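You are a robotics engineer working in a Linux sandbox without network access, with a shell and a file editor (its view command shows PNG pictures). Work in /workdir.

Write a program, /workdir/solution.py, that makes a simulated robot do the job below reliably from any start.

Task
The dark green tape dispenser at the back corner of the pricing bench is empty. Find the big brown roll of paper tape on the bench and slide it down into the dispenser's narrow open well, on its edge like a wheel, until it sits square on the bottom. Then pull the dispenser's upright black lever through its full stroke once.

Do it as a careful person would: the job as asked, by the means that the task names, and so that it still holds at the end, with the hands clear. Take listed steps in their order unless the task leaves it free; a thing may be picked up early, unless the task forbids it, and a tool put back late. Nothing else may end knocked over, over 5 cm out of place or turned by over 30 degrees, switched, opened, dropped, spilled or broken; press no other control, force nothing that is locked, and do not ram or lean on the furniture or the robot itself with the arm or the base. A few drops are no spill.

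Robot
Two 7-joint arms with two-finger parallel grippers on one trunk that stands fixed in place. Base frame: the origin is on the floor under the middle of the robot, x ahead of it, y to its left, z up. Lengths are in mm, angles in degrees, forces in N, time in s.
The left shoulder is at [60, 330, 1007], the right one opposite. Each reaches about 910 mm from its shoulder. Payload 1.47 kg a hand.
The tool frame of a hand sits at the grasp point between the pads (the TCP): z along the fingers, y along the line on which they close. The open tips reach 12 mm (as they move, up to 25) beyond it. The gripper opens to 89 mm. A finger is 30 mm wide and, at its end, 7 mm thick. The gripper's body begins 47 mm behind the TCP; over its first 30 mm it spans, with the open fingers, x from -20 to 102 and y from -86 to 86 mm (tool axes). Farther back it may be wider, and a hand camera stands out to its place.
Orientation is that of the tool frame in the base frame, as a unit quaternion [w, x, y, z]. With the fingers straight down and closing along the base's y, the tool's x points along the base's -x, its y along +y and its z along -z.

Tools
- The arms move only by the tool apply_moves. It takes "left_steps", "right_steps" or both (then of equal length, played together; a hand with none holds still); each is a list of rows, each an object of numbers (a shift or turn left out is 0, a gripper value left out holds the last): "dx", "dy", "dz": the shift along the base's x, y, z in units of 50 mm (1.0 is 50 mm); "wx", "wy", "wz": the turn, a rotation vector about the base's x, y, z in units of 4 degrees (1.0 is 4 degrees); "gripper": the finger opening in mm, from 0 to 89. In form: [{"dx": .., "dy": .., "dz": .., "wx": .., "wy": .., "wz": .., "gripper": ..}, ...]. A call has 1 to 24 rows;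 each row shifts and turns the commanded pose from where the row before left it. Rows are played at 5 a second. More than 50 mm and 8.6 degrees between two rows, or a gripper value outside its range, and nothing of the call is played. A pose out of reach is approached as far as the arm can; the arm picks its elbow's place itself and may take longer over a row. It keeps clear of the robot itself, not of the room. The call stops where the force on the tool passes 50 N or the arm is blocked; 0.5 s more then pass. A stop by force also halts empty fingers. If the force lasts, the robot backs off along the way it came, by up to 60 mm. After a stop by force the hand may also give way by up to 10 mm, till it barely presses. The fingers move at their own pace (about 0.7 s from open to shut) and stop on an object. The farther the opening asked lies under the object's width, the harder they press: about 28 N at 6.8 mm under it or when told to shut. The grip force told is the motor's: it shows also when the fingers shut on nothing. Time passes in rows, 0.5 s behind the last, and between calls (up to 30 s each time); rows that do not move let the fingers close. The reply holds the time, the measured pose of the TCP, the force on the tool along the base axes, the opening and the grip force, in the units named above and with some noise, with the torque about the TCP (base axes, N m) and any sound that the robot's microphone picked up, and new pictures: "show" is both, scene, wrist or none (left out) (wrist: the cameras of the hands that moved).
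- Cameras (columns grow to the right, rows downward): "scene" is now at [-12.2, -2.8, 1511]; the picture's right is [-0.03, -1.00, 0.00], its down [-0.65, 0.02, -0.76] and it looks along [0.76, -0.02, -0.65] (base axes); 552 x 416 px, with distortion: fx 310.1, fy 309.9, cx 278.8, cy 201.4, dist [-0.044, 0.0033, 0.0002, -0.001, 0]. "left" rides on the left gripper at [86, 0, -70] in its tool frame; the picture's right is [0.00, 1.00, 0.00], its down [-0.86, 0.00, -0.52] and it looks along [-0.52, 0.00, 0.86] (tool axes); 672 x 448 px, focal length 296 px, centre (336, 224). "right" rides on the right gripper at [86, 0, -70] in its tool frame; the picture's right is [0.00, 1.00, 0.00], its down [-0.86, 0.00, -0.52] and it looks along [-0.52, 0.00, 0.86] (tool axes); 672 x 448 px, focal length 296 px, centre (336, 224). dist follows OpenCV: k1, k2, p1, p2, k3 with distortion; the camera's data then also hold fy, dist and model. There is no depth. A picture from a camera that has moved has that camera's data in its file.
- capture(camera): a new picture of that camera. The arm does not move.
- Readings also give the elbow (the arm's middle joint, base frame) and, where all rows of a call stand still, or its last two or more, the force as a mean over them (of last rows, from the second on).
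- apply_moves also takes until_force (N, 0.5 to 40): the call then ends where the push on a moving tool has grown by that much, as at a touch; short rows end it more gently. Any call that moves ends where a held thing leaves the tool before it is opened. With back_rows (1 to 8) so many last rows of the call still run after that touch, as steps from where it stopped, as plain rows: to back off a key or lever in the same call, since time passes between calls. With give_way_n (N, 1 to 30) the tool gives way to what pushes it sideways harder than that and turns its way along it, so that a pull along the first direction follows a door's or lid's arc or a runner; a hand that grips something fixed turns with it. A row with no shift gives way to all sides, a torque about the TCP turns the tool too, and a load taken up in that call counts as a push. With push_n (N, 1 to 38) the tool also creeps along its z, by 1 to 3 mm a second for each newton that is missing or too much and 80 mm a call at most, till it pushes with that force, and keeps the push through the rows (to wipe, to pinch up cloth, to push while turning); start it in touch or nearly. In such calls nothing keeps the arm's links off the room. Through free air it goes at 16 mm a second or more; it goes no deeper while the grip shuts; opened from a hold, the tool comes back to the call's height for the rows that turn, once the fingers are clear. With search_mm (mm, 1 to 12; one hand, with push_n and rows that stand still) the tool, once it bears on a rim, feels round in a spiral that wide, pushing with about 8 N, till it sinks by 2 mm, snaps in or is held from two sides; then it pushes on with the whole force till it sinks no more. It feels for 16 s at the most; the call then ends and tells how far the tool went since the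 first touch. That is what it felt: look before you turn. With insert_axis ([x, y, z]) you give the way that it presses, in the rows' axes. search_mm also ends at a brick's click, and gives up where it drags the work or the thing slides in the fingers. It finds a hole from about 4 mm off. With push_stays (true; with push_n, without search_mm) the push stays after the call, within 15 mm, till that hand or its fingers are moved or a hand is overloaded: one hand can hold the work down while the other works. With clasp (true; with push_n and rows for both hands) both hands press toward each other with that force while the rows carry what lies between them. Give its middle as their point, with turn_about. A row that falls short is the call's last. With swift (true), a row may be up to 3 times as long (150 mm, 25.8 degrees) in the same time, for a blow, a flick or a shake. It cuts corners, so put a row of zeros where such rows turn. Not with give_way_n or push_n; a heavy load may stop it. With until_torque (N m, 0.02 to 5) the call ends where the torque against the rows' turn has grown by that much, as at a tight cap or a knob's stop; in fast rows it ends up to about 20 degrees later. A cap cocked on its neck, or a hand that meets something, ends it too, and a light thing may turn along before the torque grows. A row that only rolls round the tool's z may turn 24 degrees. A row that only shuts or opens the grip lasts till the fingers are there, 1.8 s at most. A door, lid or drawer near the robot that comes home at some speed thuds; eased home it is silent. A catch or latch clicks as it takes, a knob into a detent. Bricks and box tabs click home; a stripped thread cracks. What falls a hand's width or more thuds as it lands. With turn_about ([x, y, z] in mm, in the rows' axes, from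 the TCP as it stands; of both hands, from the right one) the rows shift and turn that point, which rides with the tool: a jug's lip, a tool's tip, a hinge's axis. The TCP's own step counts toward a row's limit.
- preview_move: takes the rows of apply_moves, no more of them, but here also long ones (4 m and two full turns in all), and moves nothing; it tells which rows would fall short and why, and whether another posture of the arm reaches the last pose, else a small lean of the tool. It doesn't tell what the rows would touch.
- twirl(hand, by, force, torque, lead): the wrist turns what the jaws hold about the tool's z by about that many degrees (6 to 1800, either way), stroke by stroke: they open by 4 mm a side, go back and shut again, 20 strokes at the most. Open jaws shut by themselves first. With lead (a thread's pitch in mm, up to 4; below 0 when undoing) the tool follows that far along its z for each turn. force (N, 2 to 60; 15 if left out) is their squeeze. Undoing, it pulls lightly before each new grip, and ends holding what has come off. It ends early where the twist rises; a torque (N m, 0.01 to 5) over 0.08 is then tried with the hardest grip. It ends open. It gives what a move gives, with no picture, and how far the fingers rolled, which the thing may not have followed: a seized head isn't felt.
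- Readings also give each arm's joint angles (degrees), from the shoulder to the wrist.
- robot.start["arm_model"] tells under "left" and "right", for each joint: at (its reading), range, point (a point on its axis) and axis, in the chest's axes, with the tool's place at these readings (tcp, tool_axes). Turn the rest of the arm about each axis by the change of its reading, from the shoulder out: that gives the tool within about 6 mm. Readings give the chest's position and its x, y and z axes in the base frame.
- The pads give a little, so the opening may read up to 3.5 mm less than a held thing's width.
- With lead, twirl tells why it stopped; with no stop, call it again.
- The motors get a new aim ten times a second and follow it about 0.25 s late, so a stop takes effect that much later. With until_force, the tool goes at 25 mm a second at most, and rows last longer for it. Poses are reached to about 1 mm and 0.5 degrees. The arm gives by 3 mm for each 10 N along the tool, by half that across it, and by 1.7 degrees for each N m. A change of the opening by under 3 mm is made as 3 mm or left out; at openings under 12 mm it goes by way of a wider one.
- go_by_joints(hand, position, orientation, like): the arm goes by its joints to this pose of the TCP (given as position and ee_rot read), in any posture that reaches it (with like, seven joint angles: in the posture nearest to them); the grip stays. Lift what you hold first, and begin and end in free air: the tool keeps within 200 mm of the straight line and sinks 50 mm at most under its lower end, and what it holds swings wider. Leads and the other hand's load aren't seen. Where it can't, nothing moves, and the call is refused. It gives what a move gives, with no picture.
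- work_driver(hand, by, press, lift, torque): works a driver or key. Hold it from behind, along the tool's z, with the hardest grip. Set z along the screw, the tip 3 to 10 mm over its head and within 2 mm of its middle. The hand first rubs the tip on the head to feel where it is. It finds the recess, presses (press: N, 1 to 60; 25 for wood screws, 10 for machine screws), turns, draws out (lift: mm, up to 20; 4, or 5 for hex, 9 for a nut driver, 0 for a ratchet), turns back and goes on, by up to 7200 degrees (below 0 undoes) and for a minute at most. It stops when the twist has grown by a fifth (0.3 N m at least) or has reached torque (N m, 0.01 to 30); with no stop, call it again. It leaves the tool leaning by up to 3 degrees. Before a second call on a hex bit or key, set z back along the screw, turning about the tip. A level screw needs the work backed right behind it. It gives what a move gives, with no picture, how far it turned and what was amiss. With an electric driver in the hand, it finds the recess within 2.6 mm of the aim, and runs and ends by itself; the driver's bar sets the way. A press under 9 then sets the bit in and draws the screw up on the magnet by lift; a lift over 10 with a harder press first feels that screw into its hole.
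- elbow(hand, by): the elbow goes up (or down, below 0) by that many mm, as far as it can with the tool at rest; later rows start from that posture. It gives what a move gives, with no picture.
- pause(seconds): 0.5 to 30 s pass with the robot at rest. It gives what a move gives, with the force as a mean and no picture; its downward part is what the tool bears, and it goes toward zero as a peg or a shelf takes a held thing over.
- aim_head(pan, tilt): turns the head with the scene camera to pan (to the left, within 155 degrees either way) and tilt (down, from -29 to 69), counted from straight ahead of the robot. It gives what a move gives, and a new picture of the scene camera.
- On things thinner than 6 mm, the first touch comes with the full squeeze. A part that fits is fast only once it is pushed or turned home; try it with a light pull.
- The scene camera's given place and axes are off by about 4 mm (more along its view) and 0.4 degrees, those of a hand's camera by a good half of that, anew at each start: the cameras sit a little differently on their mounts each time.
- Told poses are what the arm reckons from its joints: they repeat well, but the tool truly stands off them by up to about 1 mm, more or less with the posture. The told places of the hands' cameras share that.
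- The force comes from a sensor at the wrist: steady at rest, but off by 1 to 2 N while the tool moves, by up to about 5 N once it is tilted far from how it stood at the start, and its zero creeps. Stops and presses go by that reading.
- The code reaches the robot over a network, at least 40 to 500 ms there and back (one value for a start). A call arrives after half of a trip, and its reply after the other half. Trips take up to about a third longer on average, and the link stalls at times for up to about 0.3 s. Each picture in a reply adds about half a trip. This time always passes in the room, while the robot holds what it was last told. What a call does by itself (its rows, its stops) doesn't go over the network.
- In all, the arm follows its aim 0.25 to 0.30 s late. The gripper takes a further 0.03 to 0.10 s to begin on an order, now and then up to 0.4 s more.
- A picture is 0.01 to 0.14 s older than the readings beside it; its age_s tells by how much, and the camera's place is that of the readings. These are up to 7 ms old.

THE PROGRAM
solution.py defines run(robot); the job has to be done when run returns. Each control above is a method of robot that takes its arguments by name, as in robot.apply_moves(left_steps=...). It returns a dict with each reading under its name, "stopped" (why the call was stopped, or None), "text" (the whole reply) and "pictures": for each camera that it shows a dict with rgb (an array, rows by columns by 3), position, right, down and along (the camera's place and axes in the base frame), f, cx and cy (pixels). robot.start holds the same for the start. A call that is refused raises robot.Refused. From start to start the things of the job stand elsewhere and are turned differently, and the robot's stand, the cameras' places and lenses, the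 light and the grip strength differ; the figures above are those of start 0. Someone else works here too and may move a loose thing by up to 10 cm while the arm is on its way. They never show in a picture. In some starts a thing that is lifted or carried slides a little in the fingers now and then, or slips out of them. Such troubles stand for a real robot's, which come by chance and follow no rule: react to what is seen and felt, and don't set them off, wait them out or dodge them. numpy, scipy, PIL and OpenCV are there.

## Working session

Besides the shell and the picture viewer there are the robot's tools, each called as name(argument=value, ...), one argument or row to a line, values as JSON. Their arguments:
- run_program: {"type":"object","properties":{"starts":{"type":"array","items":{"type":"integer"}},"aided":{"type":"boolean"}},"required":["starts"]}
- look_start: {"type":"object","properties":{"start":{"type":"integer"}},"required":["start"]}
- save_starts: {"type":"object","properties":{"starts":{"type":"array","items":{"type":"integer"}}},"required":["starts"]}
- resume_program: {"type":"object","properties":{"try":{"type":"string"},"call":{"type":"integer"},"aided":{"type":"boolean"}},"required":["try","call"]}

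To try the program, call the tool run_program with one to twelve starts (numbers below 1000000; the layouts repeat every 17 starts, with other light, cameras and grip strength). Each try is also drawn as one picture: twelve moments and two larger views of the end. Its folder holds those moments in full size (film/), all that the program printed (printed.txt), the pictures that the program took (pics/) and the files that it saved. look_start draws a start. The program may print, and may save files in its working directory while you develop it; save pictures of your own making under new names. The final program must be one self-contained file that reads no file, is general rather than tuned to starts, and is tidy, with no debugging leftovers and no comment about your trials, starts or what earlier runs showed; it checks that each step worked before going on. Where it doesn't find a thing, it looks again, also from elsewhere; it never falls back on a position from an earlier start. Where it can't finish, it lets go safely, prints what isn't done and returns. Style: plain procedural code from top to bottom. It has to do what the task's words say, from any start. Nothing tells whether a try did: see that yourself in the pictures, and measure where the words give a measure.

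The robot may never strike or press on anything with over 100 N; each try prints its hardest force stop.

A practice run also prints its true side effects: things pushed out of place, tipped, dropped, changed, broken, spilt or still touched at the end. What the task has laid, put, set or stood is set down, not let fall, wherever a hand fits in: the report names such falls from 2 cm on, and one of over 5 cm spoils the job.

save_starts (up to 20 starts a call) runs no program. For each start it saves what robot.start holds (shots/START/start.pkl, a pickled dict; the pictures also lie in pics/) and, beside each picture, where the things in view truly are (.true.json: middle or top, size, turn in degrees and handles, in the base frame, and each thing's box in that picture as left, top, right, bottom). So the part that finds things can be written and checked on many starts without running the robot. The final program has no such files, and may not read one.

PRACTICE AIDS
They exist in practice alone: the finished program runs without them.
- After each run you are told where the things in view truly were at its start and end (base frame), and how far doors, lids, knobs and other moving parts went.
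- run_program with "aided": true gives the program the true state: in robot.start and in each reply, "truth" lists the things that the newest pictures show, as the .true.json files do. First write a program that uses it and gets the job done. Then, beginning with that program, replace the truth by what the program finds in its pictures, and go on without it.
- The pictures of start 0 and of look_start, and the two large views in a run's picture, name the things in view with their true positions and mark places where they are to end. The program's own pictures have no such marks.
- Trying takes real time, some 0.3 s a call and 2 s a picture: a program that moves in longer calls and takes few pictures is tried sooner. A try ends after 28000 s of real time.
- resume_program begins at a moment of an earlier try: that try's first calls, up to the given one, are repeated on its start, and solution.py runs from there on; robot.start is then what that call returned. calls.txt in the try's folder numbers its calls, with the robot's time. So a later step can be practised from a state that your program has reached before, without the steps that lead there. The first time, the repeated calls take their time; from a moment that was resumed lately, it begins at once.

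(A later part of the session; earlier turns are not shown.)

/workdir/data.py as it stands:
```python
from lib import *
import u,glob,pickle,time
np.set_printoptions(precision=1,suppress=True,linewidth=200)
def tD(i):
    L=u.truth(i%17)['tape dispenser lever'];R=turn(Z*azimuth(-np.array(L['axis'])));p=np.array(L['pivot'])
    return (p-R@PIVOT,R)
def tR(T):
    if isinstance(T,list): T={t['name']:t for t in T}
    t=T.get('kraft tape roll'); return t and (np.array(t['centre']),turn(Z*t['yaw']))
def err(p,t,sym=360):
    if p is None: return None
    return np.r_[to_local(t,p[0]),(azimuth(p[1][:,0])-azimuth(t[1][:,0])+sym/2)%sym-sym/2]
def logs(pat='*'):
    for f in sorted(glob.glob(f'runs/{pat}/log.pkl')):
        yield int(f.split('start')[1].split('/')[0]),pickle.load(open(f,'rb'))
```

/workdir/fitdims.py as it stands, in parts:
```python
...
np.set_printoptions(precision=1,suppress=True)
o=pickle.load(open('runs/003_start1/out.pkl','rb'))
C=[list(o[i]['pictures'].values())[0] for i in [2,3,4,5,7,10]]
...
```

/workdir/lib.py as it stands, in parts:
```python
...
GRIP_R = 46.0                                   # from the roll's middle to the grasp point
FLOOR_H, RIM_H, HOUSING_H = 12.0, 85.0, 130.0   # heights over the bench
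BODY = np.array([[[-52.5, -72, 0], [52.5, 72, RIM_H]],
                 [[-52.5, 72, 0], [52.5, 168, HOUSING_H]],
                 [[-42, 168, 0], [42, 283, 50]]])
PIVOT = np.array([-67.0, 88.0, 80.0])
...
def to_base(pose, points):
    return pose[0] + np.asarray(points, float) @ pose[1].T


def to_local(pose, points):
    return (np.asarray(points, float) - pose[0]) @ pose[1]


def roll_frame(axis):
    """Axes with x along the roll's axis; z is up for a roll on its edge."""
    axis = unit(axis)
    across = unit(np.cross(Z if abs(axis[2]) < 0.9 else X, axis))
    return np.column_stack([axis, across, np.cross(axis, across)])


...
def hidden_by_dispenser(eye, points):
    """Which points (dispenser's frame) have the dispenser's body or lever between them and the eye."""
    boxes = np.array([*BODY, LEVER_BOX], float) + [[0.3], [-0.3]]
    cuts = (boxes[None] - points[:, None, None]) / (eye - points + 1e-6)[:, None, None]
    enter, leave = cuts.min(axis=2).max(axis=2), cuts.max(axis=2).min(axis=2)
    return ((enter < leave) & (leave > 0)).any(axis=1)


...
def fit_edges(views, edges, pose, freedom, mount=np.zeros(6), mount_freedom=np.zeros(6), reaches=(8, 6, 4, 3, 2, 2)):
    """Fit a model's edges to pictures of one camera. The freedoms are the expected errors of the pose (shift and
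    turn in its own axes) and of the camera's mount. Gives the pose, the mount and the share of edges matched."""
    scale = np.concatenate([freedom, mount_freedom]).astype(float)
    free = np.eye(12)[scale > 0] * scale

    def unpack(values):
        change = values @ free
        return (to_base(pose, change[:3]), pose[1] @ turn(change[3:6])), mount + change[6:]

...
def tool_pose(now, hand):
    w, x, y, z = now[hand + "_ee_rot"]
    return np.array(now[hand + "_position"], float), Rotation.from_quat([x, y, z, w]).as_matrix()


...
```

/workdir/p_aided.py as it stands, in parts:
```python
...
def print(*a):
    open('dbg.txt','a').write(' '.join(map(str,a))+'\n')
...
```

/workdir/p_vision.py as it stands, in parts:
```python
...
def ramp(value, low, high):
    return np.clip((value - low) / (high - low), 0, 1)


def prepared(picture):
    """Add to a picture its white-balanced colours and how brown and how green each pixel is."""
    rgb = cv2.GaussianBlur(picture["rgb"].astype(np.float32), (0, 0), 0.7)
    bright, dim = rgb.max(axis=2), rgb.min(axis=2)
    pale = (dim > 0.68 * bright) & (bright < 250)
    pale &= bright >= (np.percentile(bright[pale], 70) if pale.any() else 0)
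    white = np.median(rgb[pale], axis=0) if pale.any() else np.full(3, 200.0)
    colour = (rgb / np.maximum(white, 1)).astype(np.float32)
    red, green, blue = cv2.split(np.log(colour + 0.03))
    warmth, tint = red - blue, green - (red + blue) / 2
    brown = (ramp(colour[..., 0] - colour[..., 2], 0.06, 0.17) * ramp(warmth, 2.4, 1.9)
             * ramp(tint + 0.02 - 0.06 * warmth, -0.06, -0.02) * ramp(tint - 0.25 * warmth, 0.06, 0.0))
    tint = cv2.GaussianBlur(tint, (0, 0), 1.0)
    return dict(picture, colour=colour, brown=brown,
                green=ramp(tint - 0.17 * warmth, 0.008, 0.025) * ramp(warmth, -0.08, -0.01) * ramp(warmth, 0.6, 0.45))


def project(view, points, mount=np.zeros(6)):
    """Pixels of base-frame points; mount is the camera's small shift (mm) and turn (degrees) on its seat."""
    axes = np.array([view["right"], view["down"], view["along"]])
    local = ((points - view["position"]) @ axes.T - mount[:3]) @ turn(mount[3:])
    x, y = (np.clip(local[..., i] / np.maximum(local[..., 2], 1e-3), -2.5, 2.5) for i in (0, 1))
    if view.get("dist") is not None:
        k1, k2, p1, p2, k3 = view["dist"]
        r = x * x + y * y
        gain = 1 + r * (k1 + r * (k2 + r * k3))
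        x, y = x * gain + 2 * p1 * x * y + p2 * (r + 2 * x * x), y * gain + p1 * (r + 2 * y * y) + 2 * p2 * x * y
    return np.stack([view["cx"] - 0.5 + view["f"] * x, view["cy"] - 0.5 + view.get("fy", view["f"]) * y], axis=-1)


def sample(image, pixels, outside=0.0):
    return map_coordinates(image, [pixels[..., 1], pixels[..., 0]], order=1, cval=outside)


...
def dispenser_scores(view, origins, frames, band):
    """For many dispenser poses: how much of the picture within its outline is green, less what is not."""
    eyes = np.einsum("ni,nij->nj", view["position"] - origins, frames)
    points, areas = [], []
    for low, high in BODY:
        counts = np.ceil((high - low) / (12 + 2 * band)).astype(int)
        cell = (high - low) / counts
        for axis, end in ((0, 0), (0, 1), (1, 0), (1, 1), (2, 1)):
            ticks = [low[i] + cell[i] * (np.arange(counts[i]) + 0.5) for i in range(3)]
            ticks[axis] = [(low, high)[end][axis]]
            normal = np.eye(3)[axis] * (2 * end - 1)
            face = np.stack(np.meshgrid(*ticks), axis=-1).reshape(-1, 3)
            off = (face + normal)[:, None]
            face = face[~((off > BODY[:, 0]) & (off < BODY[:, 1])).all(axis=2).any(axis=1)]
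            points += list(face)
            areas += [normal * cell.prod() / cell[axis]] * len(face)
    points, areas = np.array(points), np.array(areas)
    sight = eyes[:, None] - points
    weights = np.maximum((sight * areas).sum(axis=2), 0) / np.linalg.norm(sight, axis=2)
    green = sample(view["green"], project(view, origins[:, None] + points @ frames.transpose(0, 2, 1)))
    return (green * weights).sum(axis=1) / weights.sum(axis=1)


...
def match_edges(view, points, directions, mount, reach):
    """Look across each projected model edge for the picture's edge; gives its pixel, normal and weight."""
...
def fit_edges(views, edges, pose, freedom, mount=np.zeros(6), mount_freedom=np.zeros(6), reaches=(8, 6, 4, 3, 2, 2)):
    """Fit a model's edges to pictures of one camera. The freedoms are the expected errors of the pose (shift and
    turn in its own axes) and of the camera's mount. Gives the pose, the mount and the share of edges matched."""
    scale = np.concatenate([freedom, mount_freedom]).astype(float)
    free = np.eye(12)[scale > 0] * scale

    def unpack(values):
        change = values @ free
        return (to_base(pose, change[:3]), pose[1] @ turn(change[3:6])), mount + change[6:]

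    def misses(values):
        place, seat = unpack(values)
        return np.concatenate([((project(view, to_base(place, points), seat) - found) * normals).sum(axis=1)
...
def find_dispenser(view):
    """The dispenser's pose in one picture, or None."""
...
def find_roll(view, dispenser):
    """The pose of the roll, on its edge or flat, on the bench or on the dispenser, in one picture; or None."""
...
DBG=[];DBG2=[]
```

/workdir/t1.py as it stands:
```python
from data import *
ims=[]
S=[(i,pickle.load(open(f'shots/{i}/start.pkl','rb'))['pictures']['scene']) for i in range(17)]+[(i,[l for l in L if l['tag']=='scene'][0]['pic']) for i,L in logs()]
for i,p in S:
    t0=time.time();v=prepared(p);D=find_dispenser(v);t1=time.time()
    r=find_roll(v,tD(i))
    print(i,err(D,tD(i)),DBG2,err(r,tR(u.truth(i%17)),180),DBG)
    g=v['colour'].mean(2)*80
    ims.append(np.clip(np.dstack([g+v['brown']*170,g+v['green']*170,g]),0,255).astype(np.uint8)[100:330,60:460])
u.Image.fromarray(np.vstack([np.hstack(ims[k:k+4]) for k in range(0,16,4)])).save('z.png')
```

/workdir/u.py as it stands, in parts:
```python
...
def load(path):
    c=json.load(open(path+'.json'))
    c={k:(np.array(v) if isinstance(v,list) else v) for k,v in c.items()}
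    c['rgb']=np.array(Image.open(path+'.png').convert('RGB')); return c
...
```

View /workdir/z.png

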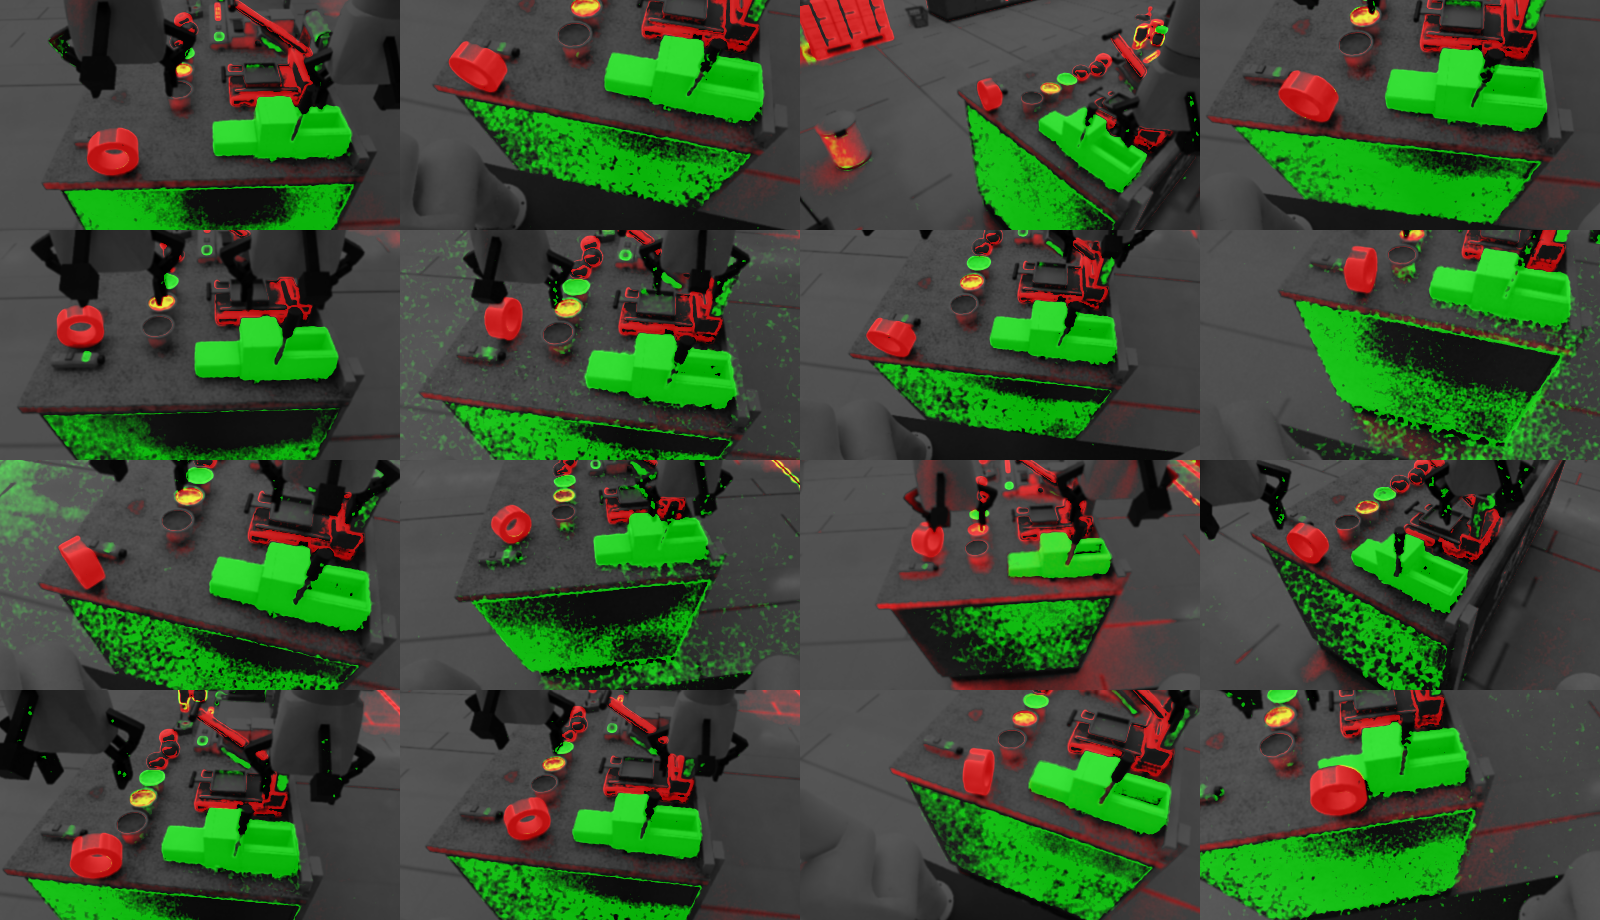

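```bash
cd /workdir; python3 - <<'E'
s=open('p_vision.py').read()
s=s.replace('"""For many dispenser poses: how much of the picture within its outline is green, less what is not."""','"""For many dispenser poses: how much greener the picture is on the dispenser than round it."""')
s=s.replace('''    return (green * weights).sum(axis=1) / weights.sum(axis=1)
''','''    around = [[x, y, top] for (_, y0, _), (half, y1, top) in BODY for x in (-half - 30, half + 30)
              for y in np.linspace(y0 + 15, y1 - 15, 3)]
    around += [[x, y, top] for x in (-35, 0, 35) for y, top in ((-100, RIM_H), (310, 50))]
    spill = [sample(view["green"], project(view, origins[:, None] + ring @ frames.transpose(0, 2, 1)))
             for ring in (np.array(around), np.array(around) * [1, 1, 0])]
    return (green * weights).sum(axis=1) / weights.sum(axis=1) - np.minimum(*spill).mean(axis=1)
''')
s=s.replace("    tint = cv2.GaussianBlur(tint, (0, 0), 1.0)\n","    tint = cv2.GaussianBlur(tint - 0.17 * warmth, (0, 0), 1.0)\n    tint -= np.clip(np.median(tint), -0.012, 0.006)\n").replace("ramp(tint - 0.17 * warmth, 0.008, 0.025)","ramp(tint, 0.01, 0.03)")
open('p_vision.py','w').write(s)
E
cat p_head.py p_vision.py p_motion.py > lib.py; python3 t1.py | cut -d']' -f1,2 | tr '\n' ';'
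cat > t3.py <<'E'
from data import *
import sys
MF=[1.5,1.5,2.5,.25,.25,.25]
for i,L in logs(sys.argv[1] if len(sys.argv)>1 else '*'):
    D=find_dispenser(prepared([l for l in L if l['tag']=='scene'][0]['pic']))
    S=[l for l in L if l['tag']=='survey'];M={'left':np.zeros(6),'right':np.zeros(6)}
    print('==',i)
    if S:
        V=[prepared(l['pic']) for l in S]
        t0=time.time()
        D,m,q=fit_edges(V,dispenser_edges,D,[15,15,2,0,0,3],np.zeros(6),MF,(16,12,8,6,4,3,2,2))
        M[S[0]['cam']]=m
        print(' survey',S[0]['cam'],err(D,tD(i)),m.round(2),round(q,2),round(time.time()-t0,1))
    for l in L:
        if l['tag'] in('hover','pre','back'):
            v=prepared(l['pic']);t0=time.time();r=find_roll(v,D);t=tR(l['truth'])
            if r is None: print(' ',l['tag'],None,DBG);continue
            r2,_,q=fit_edges([v],roll_edges,r,[10,10,0,0,0,10],M[l['cam']])
            print(' ',l['tag'],l['cam'],err(r,t,180),err(r2,t,180),round(q,2),sorted(DBG)[-2:],round(time.time()-t0,1))
        if l['tag'] in('carried',):
            v=prepared(l['pic']);t=tR(l['truth']);T=tool_pose(l['now'],l['cam'])
            r=(to_base(T,Z*GRIP_R),roll_frame(T[1][:,1]))
            r2,_,q=fit_edges([v],roll_edges,r,[2,8,8,0,0,0],M[l['cam']],reaches=(16,12,8,6,4,3,2,2))
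            if t: print(' ',l['tag'],l['cam'],err(r,t,180),err(r2,t,180),round(q,2))
E
python3 t3.py
```

```text
0 [-1.7 -0.6  0.  -0.3] [0.96, 0.91;1 [-0.9 -2.4  0.   0.1] [0.97, 0.79;2 [-3.5  1.5  0.   0.2] [0.91, 0.93;3 [-4.8 -0.   0.   0.6] [0.97, 0.95;4 [ 5.6 -4.6  0.  -0.2] [0.96, 0.82;5 [-3.  -0.2  0.  -0.4] [0.97, 0.79;6 [-9.6  2.5  0.   0.2] [0.96, 0.95;7 [ 0.7 -2.8  0.   0.2] [0.98, 0.8;8 [ 0.3  3.4  0.  -0.4] [0.95, 0.88;9 [-5.8  3.8  0.  -0.4] [0.97, 0.93;10 [-6.2  0.8  0.   0.7] [0.91, 0.94;11 [ 2.4 -2.7  0.  -0.7] [0.92, 0.88;12 [-0.3 10.3  0.  -0.5] [0.98, 0.75;13 [ 2.3  6.1  0.  -0.3] [0.97, 0.94;14 [ 5.3 -6.7  0.  -0.2] [0.96, 0.74;15 [ 0.7 -4.6  0.  -0.1] [0.82, 0.87;16 [-6.6 -1.2  0.   0.4] [0.91, 0.95;1 [-1.9 -2.6  0.   0.1] [0.95, 0.82;0 [-4.   1.9  0.  -0.1] [0.96, 0.92;11 [ 3.8 -3.   0.  -0.8] [0.91, 0.9;14 [ 2.7 -6.7  0.  -0.2] [0.96, 0.78;15 [ 1.6 -2.6  0.  -0.1] [0.82, 0.86;16 [-7.5 -1.8  0.   0.4] [0.89, 0.97;2 [-4.5  0.9  0.   0.3] [0.91, 0.97;3 [-4.1 -1.1  0.   0.5] [0.96, 0.93;4 [ 5.6 -4.1  0.  -0.3] [0.96, 0.8;7 [-0.4 -2.7  0.   0.2] [0.98, 0.85;9 [-6.8  2.5  0.  -0.4] [0.98, 0.93;== 1
 survey left [0.5 1.  0.8 0.5] [ 1.4 -0.1  1.2 -0.2  0.1 -0. ] 0.63 0.3
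  hover left [-4.8 -0.5  0.8 -3. ] [-2.  -3.   0.8 -0.4] 0.7 [0.28, 0.95] 0.1
  pre left [-5.6 -0.6  0.8 -3. ] [-2.4 -1.8  0.8 -1.2] 0.5 [0.29, 0.95] 0.1
  carried left [-0.1  1.4  0.9 -0. ] [-1.8 -0.3  1.  -0. ] 0.65
  carried left [0.1 1.4 0.3 0. ] [-1.3 -1.  -1.5  0. ] 0.82
  back left [ -3.   -5.4 -10.2   0. ] [ -2.2  -2.9 -10.2  -0.5] 0.57 [0.86, 0.9] 0.3
== 0
 survey right [ 1.1  0.8  0.5 -0.2] [-1.3 -1.  -0.7 -0.  -0.1  0. ] 0.69 0.3
  hover right [-4.5  2.5  0.5  1. ] [-1.4  0.7  0.5  0.9] 0.82 [0.38, 0.95] 0.1
  pre right [-3.6  2.5  0.5  4. ] [-1.3  1.1  0.5  0.8] 0.52 [0.42, 0.93] 0.1
  carried right [ 0.1 -0.9 11.8 -0.1] [ 0.2 -1.2 10.4 -0.1] 0.57
  back right [-1.7  3.4  0.5  1. ] [ 0.2 -0.5  0.5  0.2] 0.98 [0.81, 0.83] 0.3
== 11
 survey right [ 1.6  0.2 -0.1 -0.2] [-0.6  0.9  1.4 -0.1  0.1  0.1] 0.69 0.3
  hover left [ 3.1 -0.5 -0.1  1. ] [ 3.3 -2.  -0.1 -0.1] 0.77 [0.36, 0.98] 0.1
  pre left [ 4.6 -1.5 -0.1  1. ] [ 2.5 -2.2 -0.1  0.2] 0.62 [0.35, 0.91] 0.1
  carried left [-1.5  1.4 -0.3 -0.3] [ 0.6 -1.5  3.8 -0.3] 0.95
  back left [ 0.5 -2.3 -0.1 -1. ] [ 1.9 -1.1 -0.1 -0. ] 0.77 [0.45, 0.97] 0.1
== 14
 survey left [ 0.6  0.4  0.1 -0.6] [ 1.9 -0.2  1.6  0.1  0.2  0. ] 0.66 0.3
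  hover left [ 2.3 -0.7  0.1 -1. ] [-0.   1.5  0.1 -0.8] 0.77 [0.26, 0.93] 0.1
  pre left [ 3.9 -1.1  0.1  1. ] [ 1.4 -0.2  0.1  4.1] 0.4 [0.31, 0.9] 0.1
  carried left [ 0.3  0.1 -0.2  0.7] [ 0.8  0.7 -1.1  0.7] 0.9
  back left [ 5.   2.2  0.1 -5. ] [ 0.8  0.1  0.1 -0.2] 0.95 [0.88, 0.89] 0.3
== 15
 survey left [ 1.3  2.4 -1.2  0.2] [-0.3  0.2  0.4 -0.2 -0.  -0.1] 0.57 0.3
  hover left [ 0.1  1.9 -1.2  2. ] [ 0.7 -0.4 -1.2  0.5] 0.73 [0.29, 0.96] 0.2
  pre left [-0.6  0.2 -1.2 -4. ] [ 0.5 -0.7 -1.2  0.3] 0.74 [0.3, 0.96] 0.2
  carried left [ 0.9  0.7  1.4 -0.2] [ 1.1 -0.1 -1.4 -0.2] 0.85
  back left [  2.   -3.9 -13.2   1. ] [  1.4  -8.3 -13.2   3.6] 0.55 [0.84, 0.86] 0.3
== 16
  hover left [-4.4 -0.9  0.   0. ] [-4.3 -0.2  0.   0.8] 0.9 [0.34, 0.92] 0.3
  pre left [-1.9 -1.2  0.   3. ] [-4.  -0.3  0.   0.7] 1.0 [0.37, 0.94] 0.2
  carried left [-37.7 -80.9  15.4 -74.7] [-37.  -81.6  11.2 -74.7] 0.14
== 2
 survey right [-0.1  0.7 -0.2 -0.3] [-0.9  0.3  0.2  0.  -0.1  0. ] 0.67 0.3
  hover left [ 2.4 -1.4 -0.2  4. ] [ 1.2 -1.  -0.2  0.8] 0.8 [0.34, 0.96] 0.1
  pre left [ 1.5 -0.9 -0.2  3. ] [ 1.  -2.2 -0.2  0.5] 0.74 [0.44, 0.94] 0.1
  carried left [-0.2 -0.  -2.1 -0. ] [ 0.8  1.1 -2.  -0. ] 0.92
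  back left [3.8 0.3 0.8 0. ] [ 1.1 -0.1  0.8  1.4] 0.66 [0.4, 0.82] 0.2
  hover right [-1.2 -1.5  0.8  0. ] [-1.1 -3.5  0.8  0.5] 0.7 [0.35, 0.91] 0.1
  pre right [-1.1  0.1  0.8 -1. ] [-1.3  0.9  0.8 -0.2] 0.55 [0.3, 0.93] 0.1
  carried right [-0.8  1.  -1.3 -0.1] [-1.1 -0.9 -2.4 -0.1] 0.85
  back right [  0.1  -5.1 -12.2   0. ] [  0.3  -6.9 -12.2  -0.7] 0.66 [0.9, 0.91] 0.3
== 3
 survey left [ 1.4  1.8  1.6 -0.2] [-0.4 -1.2  3.6 -0.1  0.   0.1] 0.66 0.3
  hover left [-1.7  0.8  2.6 -1. ] [-1.  -1.1  2.6 -0.7] 0.68 [0.4, 0.96] 0.1
  pre left [-1.   1.   2.6 -4. ] [-1.1 -0.9  2.6 -0.9] 0.67 [0.32, 0.96] 0.1
  carried left [ 0.8 -0.1  2.1 -0.2] [ 0.2  0.3 -0.3 -0.2] 0.95
  back left [ 0.4 -1.2  1.6  5. ] [-0.4 -0.1  1.6 -0.2] 0.75 [0.57, 0.9] 0.3
== 4
 survey right [ 1.8 -0.5  1.5 -0.6] [-0.1 -1.1  0.9  0.1 -0.1 -0.1] 0.7 0.3
  hover left [-0.5 -1.   1.5  1. ] [ 1.4  0.5  1.5 -0.3] 0.75 [0.32, 1.0] 0.1
  pre left [2.8 0.3 1.5 0. ] [ 1.5  0.6  1.5 -0.7] 0.71 [0.33, 0.98] 0.1
  carried left [-0.4  0.7 12.4  0. ] [-1.1 -1.1  9.8  0. ] 0.42
  back left [ 2.9 -0.   1.5 -1. ] [1.1 0.7 1.5 0.2] 0.75 [0.29, 0.99] 0.1
  hover right [-2.5  1.6  1.5  2. ] [-1.5  2.8  1.5 -0.1] 0.75 [0.31, 0.95] 0.1
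  pre right [-0.1  3.2  1.5 -3. ] [-1.8  2.3  1.5  0.2] 0.64 [0.32, 0.98] 0.1
  carried right [-0.2  0.2 -0.3 -0.2] [-0.3  2.6 -0.3 -0.2] 1.0
  back right [ 1.6  5.3  2.5 -2. ] [-0.   1.5  2.5 -0.5] 0.8 [0.88, 0.95] 0.3
== 7
 survey right [ 1.1  1.3 -0.   0.1] [ 0.3 -2.  -3.5  0.1 -0.1 -0. ] 0.67 0.3
  hover left [ 0.5  1.4 -0.   1. ] [ 1.4  2.9 -0.  -0.3] 0.77 [0.26, 0.94] 0.1
  pre left [-0.3  1.4 -0.   1. ] [ 1.4  2.9 -0.  -0.1] 0.74 [0.27, 0.92] 0.1
  carried left [ 0.4 -0.5 -1.5 -0.4] [ 2.2  2.5 -1.2 -0.4] 0.85
  back left [ 0.6  1.5 -0.   2. ] [ 0.9  2.9 -0.  -0.5] 0.75 [0.29, 0.92] 0.2
  hover right [ 1.   2.4 -0.   0. ] [ 0.1  0.9 -0.   0.4] 0.7 [0.33, 0.89] 0.1
  pre right [-2.3  2.1 -0.   0. ] [ 0.3  0.7 -0.  -0.6] 0.69 [0.35, 0.91] 0.2
  carried right [-0.1  0.1 -0.5  0.2] [-0.5  0.5 -1.7  0.2] 0.82
  back right [-0.9  4.3 -0.  -1. ] [-0.5  0.2 -0.   0.6] 0.73 [0.93, 0.93] 0.3
== 9
 survey right [ 0.3  0.2 -1.6 -0.2] [-0.5 -0.9 -4.5  0.1 -0.2 -0.1] 0.71 0.3
  hover left [-2.3 -1.  -1.6  1. ] [-3.1 -3.2 -1.6  0.3] 0.75 [0.33, 0.98] 0.1
  pre left [-1.1 -2.1 -1.6 -1. ] [-2.6 -3.  -1.6  0.4] 0.71 [0.3, 0.98] 0.1
  carried left [-1.1 -0.6 -0.2  0.1] [-2.8 -3.8 -3.3  0.1] 0.72
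  back left [-5.  -3.6 -1.6  0. ] [-2.9 -2.6 -1.6  0.2] 0.86 [0.29, 0.99] 0.1
  hover right [ 1.4 -2.8 -1.6  1. ] [ 0.6 -2.7 -1.6  0.5] 0.73 [0.29, 0.97] 0.1
  pre right [-0.1 -2.8 -1.6 -1. ] [-0.  -1.6 -1.6 -0.6] 0.62 [0.32, 0.97] 0.1
  carried right [  28.9 -406.2   98.2   -2.8] [  29.3 -406.5   97.6   -2.8] 0.2
```

```bash
cd /workdir; cat > t4.py <<'E'
from data import *
MF=[1.5,1.5,2.5,.25,.25,.25]
def draw(v,pose,edges,m,k=2.5,size=300):
    P,d=edges(to_local(pose,v['position']));W=to_base(pose,P)
    f,n,w=match_edges(v,W,d@pose[1].T,m,3);q=project(v,W,m)
    c=np.median(q,0)-size/2;x0,y0=int(np.clip(c[0],0,672-size)),int(np.clip(c[1],0,448-size))
    a=np.array(u.Image.fromarray(v['rgb']).crop((x0,y0,x0+size,y0+size)).resize((int(size*k),)*2,3))
    for p,g,ww in zip(q,f,w):
        cv2.circle(a,tuple(np.round((p+.5-[x0,y0])*k-.5).astype(int)),1,(255,0,0),-1)
        if ww>.3: cv2.circle(a,tuple(np.round((g+.5-[x0,y0])*k-.5).astype(int)),1,(0,255,255),-1)
    return a
ims=[]
for i,L in logs('005_start15'):
    S=[l for l in L if l['tag']=='survey'];V=[prepared(l['pic']) for l in S]
    D,m,q=fit_edges(V,dispenser_edges,tD(i),[15,15,2,0,0,3],np.zeros(6),MF,(6,4,3,2,2));print(err(D,tD(i)),m,q)
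    ims+=[draw(v,D,dispenser_edges,m) for v in V]
    for l,v in zip(S,V):
        T=tool_pose(l['now'],l['cam']);print(to_local(T,v['position']),v['age_s'],fit_edges([v],dispenser_edges,D,[5,5,5,2,2,2],m)[2])
for i,L in logs('005_start14'):
    l=[l for l in L if l['tag']=='pre'][0];v=prepared(l['pic'])
    r,_,q=fit_edges([v],roll_edges,tR(l['truth']),[10,10,0,0,0,10]);ims.append(draw(v,r,roll_edges,np.zeros(6)))
u.Image.fromarray(np.vstack([np.hstack(ims[:2]),np.hstack(ims[2:4])])).save('z.png')
E
python3 t4.py
```

```text
[-1.   1.5 -1.2  0.3] [-0.1  0.3 -1.5 -0.1  0.  -0. ] 0.5920889987639061
[ 85.7  -1.6 -70.9] 0.023 0.6293436293436293
[ 86.   -1.6 -70.8] 0.05 0.5666666666666667
[ 86.2  -1.7 -71.1] 0.049 0.542319749216301
```

View /workdir/z.png

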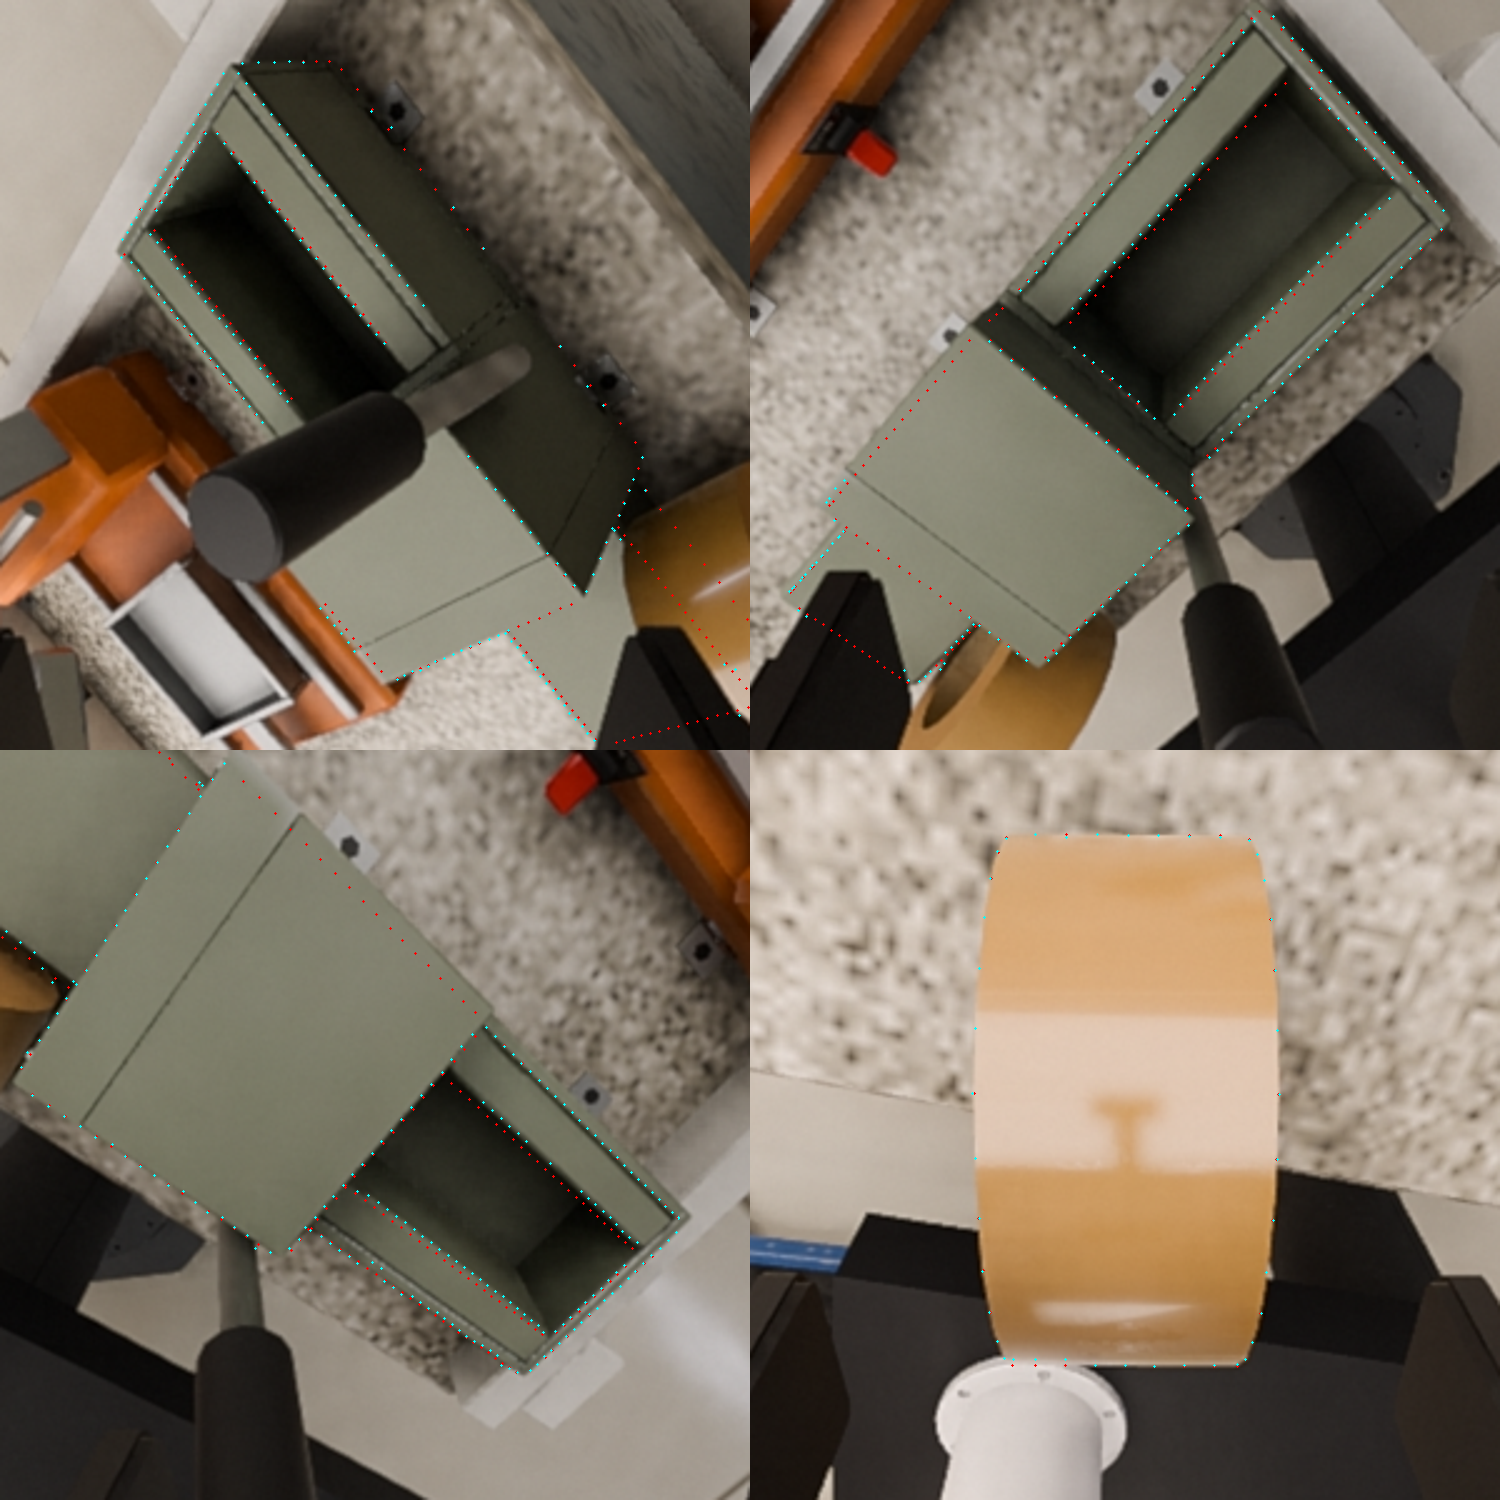

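```bash
cd /workdir; cat > t5.py <<'E'
from data import *
import lib
from scipy.optimize import least_squares
names='w wt yb yh0 yh1 yt rim hh ht xi yi0 yi1 zi'.split()
d0=np.array([54.5,43,-72,72,168,283,85,130,50,31,-66,66,85.])
def lines(d):
    w,wt,yb,yh0,yh1,yt,rim,hh,ht,xi,yi0,yi1,zi=d
    L=[]
    for s in(1,-1):
        L+=[([s*xi,yi0,zi],[s*xi,yi1,zi]),([s*w,yb,rim],[s*w,yh0,rim]),([s*w,yh0,hh],[s*w,yh1,hh]),([s*wt,yh1,ht],[s*wt,yt,ht]),([s*w,yh0,rim],[s*w,yh0,hh]),([s*w,yb,0],[s*w,yb,rim]),([s*w,yh1,0],[s*w,yh1,hh])]
    L+=[([-xi,y,rim],[xi,y,rim]) for y in(yi0,yi1)]+[([-w,yb,rim],[w,yb,rim]),([-w,yh0,hh],[w,yh0,hh]),([-w,yh1,hh],[w,yh1,hh]),([-wt,yt,ht],[wt,yt,ht])]
    L=np.array(L);t=np.linspace(.08,.92,14)[None,:,None]
    P=(L[:,:1]*(1-t)+L[:,1:]*t).reshape(-1,3);T=L[:,1]-L[:,0];T/=np.linalg.norm(T,axis=1)[:,None]
    return P,np.repeat(T,14,0)
runs=[]
for i,L in logs():
    S=[l for l in L if l['tag']=='survey']
    if S and i%17 not in(2,11,16): runs.append((tD(i),[prepared(l['pic']) for l in S]))
o=pickle.load(open('runs/003_start1/out.pkl','rb'))
runs.append((tD(1),[prepared(o[k]['pictures']['right']) for k in (1,2,3,4,5,7,10)]))
x=np.r_[d0,np.zeros(6*len(runs))];MF=np.tile([1.5,1.5,2.5,.25,.25,.25],len(runs))
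for reach in(6,4,3,2,2):
    P,T=lines(x[:13]);M=[]
    for k,(D,V) in enumerate(runs):
        for v in V:
            Q=P.copy();Q[:,2]+=1.5
            ok=~hidden_by_dispenser(to_local(D,v['position']),Q)
            f,n,w=match_edges(v,to_base(D,P),T@D[1].T,x[13+6*k:19+6*k],reach);M.append((k,D,v,f,n,w*ok))
    def res(x):
        P,_=lines(x[:13])
        return np.concatenate([w*((project(v,to_base(D,P),x[13+6*k:19+6*k])-f)*n).sum(1) for k,D,v,f,n,w in M]+[x[13:]/MF*.3]*10)
    x=least_squares(res,x,loss='cauchy',f_scale=reach/4).x
    print(dict(zip(names,x[:13].round(1).tolist())))
np.set_printoptions(precision=2);print(x[13:].reshape(-1,6))
E
python3 t5.py | tail -13
```

```text
{'w': 54.7, 'wt': 44.6, 'yb': -72.0, 'yh0': 73.3, 'yh1': 167.9, 'yt': 286.9, 'rim': 84.6, 'hh': 130.4, 'ht': 47.6, 'xi': 29.6, 'yi0': -290.6, 'yi1': -290.3, 'zi': 84.8}
{'w': 54.7, 'wt': 44.8, 'yb': -71.8, 'yh0': 73.2, 'yh1': 167.8, 'yt': 287.0, 'rim': 84.8, 'hh': 129.9, 'ht': 46.6, 'xi': 29.6, 'yi0': -291.2, 'yi1': -291.2, 'zi': 86.2}
{'w': 54.7, 'wt': 44.8, 'yb': -71.8, 'yh0': 73.3, 'yh1': 167.9, 'yt': 287.1, 'rim': 84.8, 'hh': 129.8, 'ht': 46.5, 'xi': 29.5, 'yi0': -291.7, 'yi1': -291.7, 'zi': 86.4}
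{'w': 54.7, 'wt': 44.8, 'yb': -71.8, 'yh0': 73.3, 'yh1': 167.9, 'yt': 287.0, 'rim': 85.0, 'hh': 129.9, 'ht': 46.8, 'xi': 29.4, 'yi0': -291.9, 'yi1': -291.9, 'zi': 87.9}
[[ 2.67  0.74 -1.27  0.1  -0.05 -0.09]
 [-2.17 -0.79 -1.87  0.02  0.01  0.11]
 [ 1.62 -0.8  -0.85 -0.06  0.27 -0.12]
 [ 0.56  0.85 -1.15 -0.15  0.05  0.31]
 [-0.   -1.73  5.55  0.   -0.02 -0.05]
 [-1.69 -1.    0.35  0.16  0.13 -0.4 ]
 [-0.63 -1.14 -5.47  0.2  -0.01  0.42]
 [-1.79 -0.31 -8.34  0.12 -0.06  0.05]
 [ 0.42 -0.64 -4.59  0.02 -0.01  0.1 ]]
```

```bash
cd /workdir; python3 - <<'E'
s=open('p_vision.py').read()
s=s.replace("mount=np.zeros(6)):\n    \"\"\"Pixels of base-frame points; mount is the camera's small shift (mm) and turn (degrees) on its seat.\"\"\"","mount=np.zeros(7)):\n    \"\"\"Pixels of base-frame points; mount corrects the camera's place (mm), axes (degrees) and focal length.\"\"\"")
s=s.replace("""    return np.stack([view["cx"] - 0.5 + view["f"] * x, view["cy"] - 0.5 + view.get("fy", view["f"]) * y], axis=-1)""","""    focal = np.array([view["f"], view.get("fy", view["f"])]) * (1 + mount[6])
    return np.stack([x, y], axis=-1) * focal + [view["cx"] - 0.5, view["cy"] - 0.5]""")
s=s.replace("np.zeros(6)","np.zeros(7)").replace("np.eye(12)","np.eye(len(scale))")
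open('p_vision.py','w').write(s)
s=open('t5.py').read()
s=s.replace("=d\n","=d;yi0,yi1=-66,66\n").replace("6*k:19+6*k","7*k:20+7*k").replace("6*len","7*len").replace("[1.5,1.5,2.5,.25,.25,.25]","[1.5,1.5,4,.25,.25,.25,.01]").replace("(-1,6)","(-1,7)*[1,1,1,1,1,1,100]").replace("[x[13:]/MF*.3]*10","[x[13:]/MF*.3]*3+[(x[:13]-d0)*.01]")
open('t5.py','w').write(s)
E
cat p_head.py p_vision.py p_motion.py > lib.py; python3 t5.py | tail -11
```

```text
Traceback (most recent call last):
  File "/workdir/t5.py", line 28, in <module>
    f,n,w=match_edges(v,to_base(D,P),T@D[1].T,x[13+7*k:20+7*k],reach);M.append((k,D,v,f,n,w*ok))
          ~~~~~~~~~~~^^^^^^^^^^^^^^^^^^^^^^^^^^^^^^^^^^^^^^^^^^^^^^^^
  File "/workdir/lib.py", line 237, in match_edges
    pixels = project(view, points, mount)
  File "/workdir/lib.py", line 108, in project
    local = ((points - view["position"]) @ axes.T - mount[:3]) @ turn(mount[3:])
                                                                 ~~~~^^^^^^^^^^^
  File "/workdir/lib.py", line 46, in turn
    return cv2.Rodrigues(np.radians(np.asarray(vector, float)))[0]
           ~~~~~~~~~~~~~^^^^^^^^^^^^^^^^^^^^^^^^^^^^^^^^^^^^^^^
cv2.error: OpenCV(4.12.0) /io/opencv/modules/calib3d/src/calibration_base.cpp:131: error: (-2:Unspecified error) in function 'void cv::Rodrigues(cv::InputArray, cv::OutputArray, cv::OutputArray)'
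> Input matrix must be 1x3 or 3x1 for a rotation vector, or 3x3 for a rotation matrix:
>     '((srcSz == Size(3, 1) || srcSz == Size(1, 3)) && srccn == 1) || (srcSz == Size(1, 1) && srccn == 3) || (srcSz == Size(3, 3) && srccn == 1)'
> where
>     'srcSz' is [1 x 4]
```

```bash
cd /workdir; sed -i 's/turn(mount\[3:\])/turn(mount[3:6])/' p_vision.py; cat p_head.py p_vision.py p_motion.py > lib.py; python3 t5.py | tail -11
```

```text
{'w': 54.8, 'wt': 44.8, 'yb': -72.3, 'yh0': 73.3, 'yh1': 167.8, 'yt': 287.5, 'rim': 84.7, 'hh': 130.5, 'ht': 46.9, 'xi': 29.7, 'yi0': -66.0, 'yi1': 66.0, 'zi': 84.6}
{'w': 54.8, 'wt': 44.8, 'yb': -72.3, 'yh0': 73.3, 'yh1': 167.8, 'yt': 287.4, 'rim': 84.8, 'hh': 130.5, 'ht': 46.8, 'xi': 29.7, 'yi0': -66.0, 'yi1': 66.0, 'zi': 84.7}
[[ 2.82  1.51 -1.25  0.19 -0.06 -0.04 -0.24]
 [-2.59 -0.11 -2.66  0.08  0.1   0.16 -0.06]
 [ 1.85 -0.39 -1.46 -0.02  0.24 -0.12  0.04]
 [ 1.53  4.25  9.72  0.36 -0.2   0.15 -5.35]
 [-1.92 -0.07  7.81  0.27  0.51  0.23 -1.89]
 [-2.57 -0.32 -0.79  0.23  0.27 -0.34  0.1 ]
 [-1.62  0.04 -1.56  0.37  0.2   0.44 -1.68]
 [-2.11 -0.32 -6.17  0.07  0.02  0.06 -1.06]
 [ 0.07 -0.03 -6.23  0.12  0.01  0.16  0.27]]
```

```bash
cd /workdir; python3 - <<'E'
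s=open('p_head.py').read()
s=s.replace("[[[-52.5, -72, 0], [52.5, 72, RIM_H]],","[[[-55, -72, 0], [55, 73, RIM_H]],").replace("[[-52.5, 72, 0], [52.5, 168, HOUSING_H]],","[[-55, 73, 0], [55, 168, HOUSING_H]],").replace("[[-42, 168, 0], [42, 283, 50]]","[[-45, 168, 0], [45, 287.5, 46.5]]")
open('p_head.py','w').write(s)
E
cat p_head.py p_vision.py p_motion.py > lib.py; cat > t6.py <<'E'
from data import *
np.set_printoptions(precision=2)
for i,L in logs():
    W={(tuple(t['size']),tuple(t['top'])) for l in L for t in l['truth'] if 'well' in t['name']}
    S=[l for l in L if l['tag']=='survey']
    print(i,W,tD(i)[0])
    if not S: continue
    V=[prepared(l['pic']) for l in S]
    for f in (0,.01):
        D,m,q=fit_edges(V,dispenser_edges,tD(i),[15,15,1,0,0,3],np.zeros(7),[1.5,1.5,4,.25,.25,.25,f],(6,4,3,2,2,2));print('    ',err(D,tD(i)),m*[1,1,1,1,1,1,100],round(q,2))
E
python3 t6.py
```

```text
1 {((58.0, 132.0), (425.0, -138.0, 862.0))} [ 425. -138.  850.]
     [0.63 0.22 0.15 0.19] [ 2.16  0.56 -2.22  0.03  0.05 -0.08  0.  ] 0.83
     [0.65 0.2  0.18 0.2 ] [ 2.17  0.54 -1.71  0.03  0.05 -0.09 -0.21] 0.82
0 {((58.0, 132.0), (575.0, -288.0, 862.0))} [ 575. -288.  850.]
     [ 0.29  0.14 -0.03  0.1 ] [-1.78 -0.45 -2.54  0.06 -0.04  0.09  0.  ] 0.84
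     [ 0.29  0.14 -0.04  0.11] [-1.78 -0.46 -2.65  0.06 -0.04  0.09  0.04] 0.85
11 {((58.0, 132.0), (486.0, -186.0, 862.0))} [ 486.15 -185.6   850.  ]
     [ 0.26 -0.46 -0.33 -0.1 ] [-0.58  1.23 -0.86 -0.06  0.11  0.1   0.  ] 0.81
     [ 0.17 -0.45 -0.39 -0.12] [-0.56  1.36 -1.5  -0.04  0.1   0.1   0.27] 0.8
14 {((58.0, 132.0), (475.0, -88.0, 862.0))} [475. -88. 850.]
     [-0.25 -0.24 -0.2  -0.14] [ 2.06 -0.06 -0.83  0.06  0.18 -0.02  0.  ] 0.82
     [-0.25 -0.24 -0.21 -0.14] [ 2.06 -0.05 -0.88  0.06  0.18 -0.02  0.03] 0.82
15 {((58.0, 132.0), (475.0, -138.0, 862.0))} [ 475. -138.  850.]
     [ 1.37  1.78 -0.31  0.29] [-0.6   0.64 -2.31 -0.14  0.03  0.03  0.  ] 0.79
     [ 1.38  1.76 -0.33  0.29] [-0.61  0.61 -1.98 -0.14  0.04  0.03 -0.12] 0.79
16 {((58.0, 132.0), (486.0, -186.0, 862.0))} [ 486.15 -185.6   850.  ]
2 {((58.0, 132.0), (557.0, -256.0, 862.0))} [ 556.15 -256.6   850.  ]
     [-0.94 -0.09 -0.47 -0.06] [-0.57  1.29 -3.23  0.13 -0.16 -0.06  0.  ] 0.78
     [-0.89 -0.19 -0.35 -0.07] [-0.63  1.11 -1.82  0.09 -0.14 -0.05 -0.59] 0.78
3 {((58.0, 132.0), (425.0, -138.0, 862.0))} [ 425. -138.  850.]
     [0.95 1.13 0.41 0.15] [-0.53 -1.27  2.67  0.01  0.06  0.05  0.  ] 0.85
     [0.92 1.15 0.38 0.14] [-0.54 -1.24  2.09  0.01  0.06  0.05  0.24] 0.85
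4 {((58.0, 132.0), (525.0, -238.0, 862.0))} [ 525. -238.  850.]
     [ 0.24 -1.15  0.23 -0.41] [-0.66 -1.08 -0.45  0.17  0.    0.04  0.  ] 0.83
     [ 0.23 -1.13  0.2  -0.41] [-0.66 -1.09 -1.02  0.16  0.    0.04  0.23] 0.84
7 {((58.0, 132.0), (625.0, -138.0, 862.0))} [ 625. -138.  850.]
     [-0.    0.64 -0.04  0.33] [-0.37 -1.22 -6.04  0.15  0.    0.03  0.  ] 0.78
     [-0.    0.63 -0.04  0.32] [-0.38 -1.22 -5.96  0.15  0.    0.03 -0.03] 0.78
9 {((58.0, 132.0), (575.0, -288.0, 862.0))} [ 575. -288.  850.]
     [-0.94 -0.49 -0.46 -0.01] [-0.95  0.15 -8.01  0.1  -0.1   0.    0.  ] 0.84
     [-0.93 -0.5  -0.41 -0.02] [-1.01  0.21 -6.71  0.12 -0.08  0.01 -0.5 ] 0.84
```

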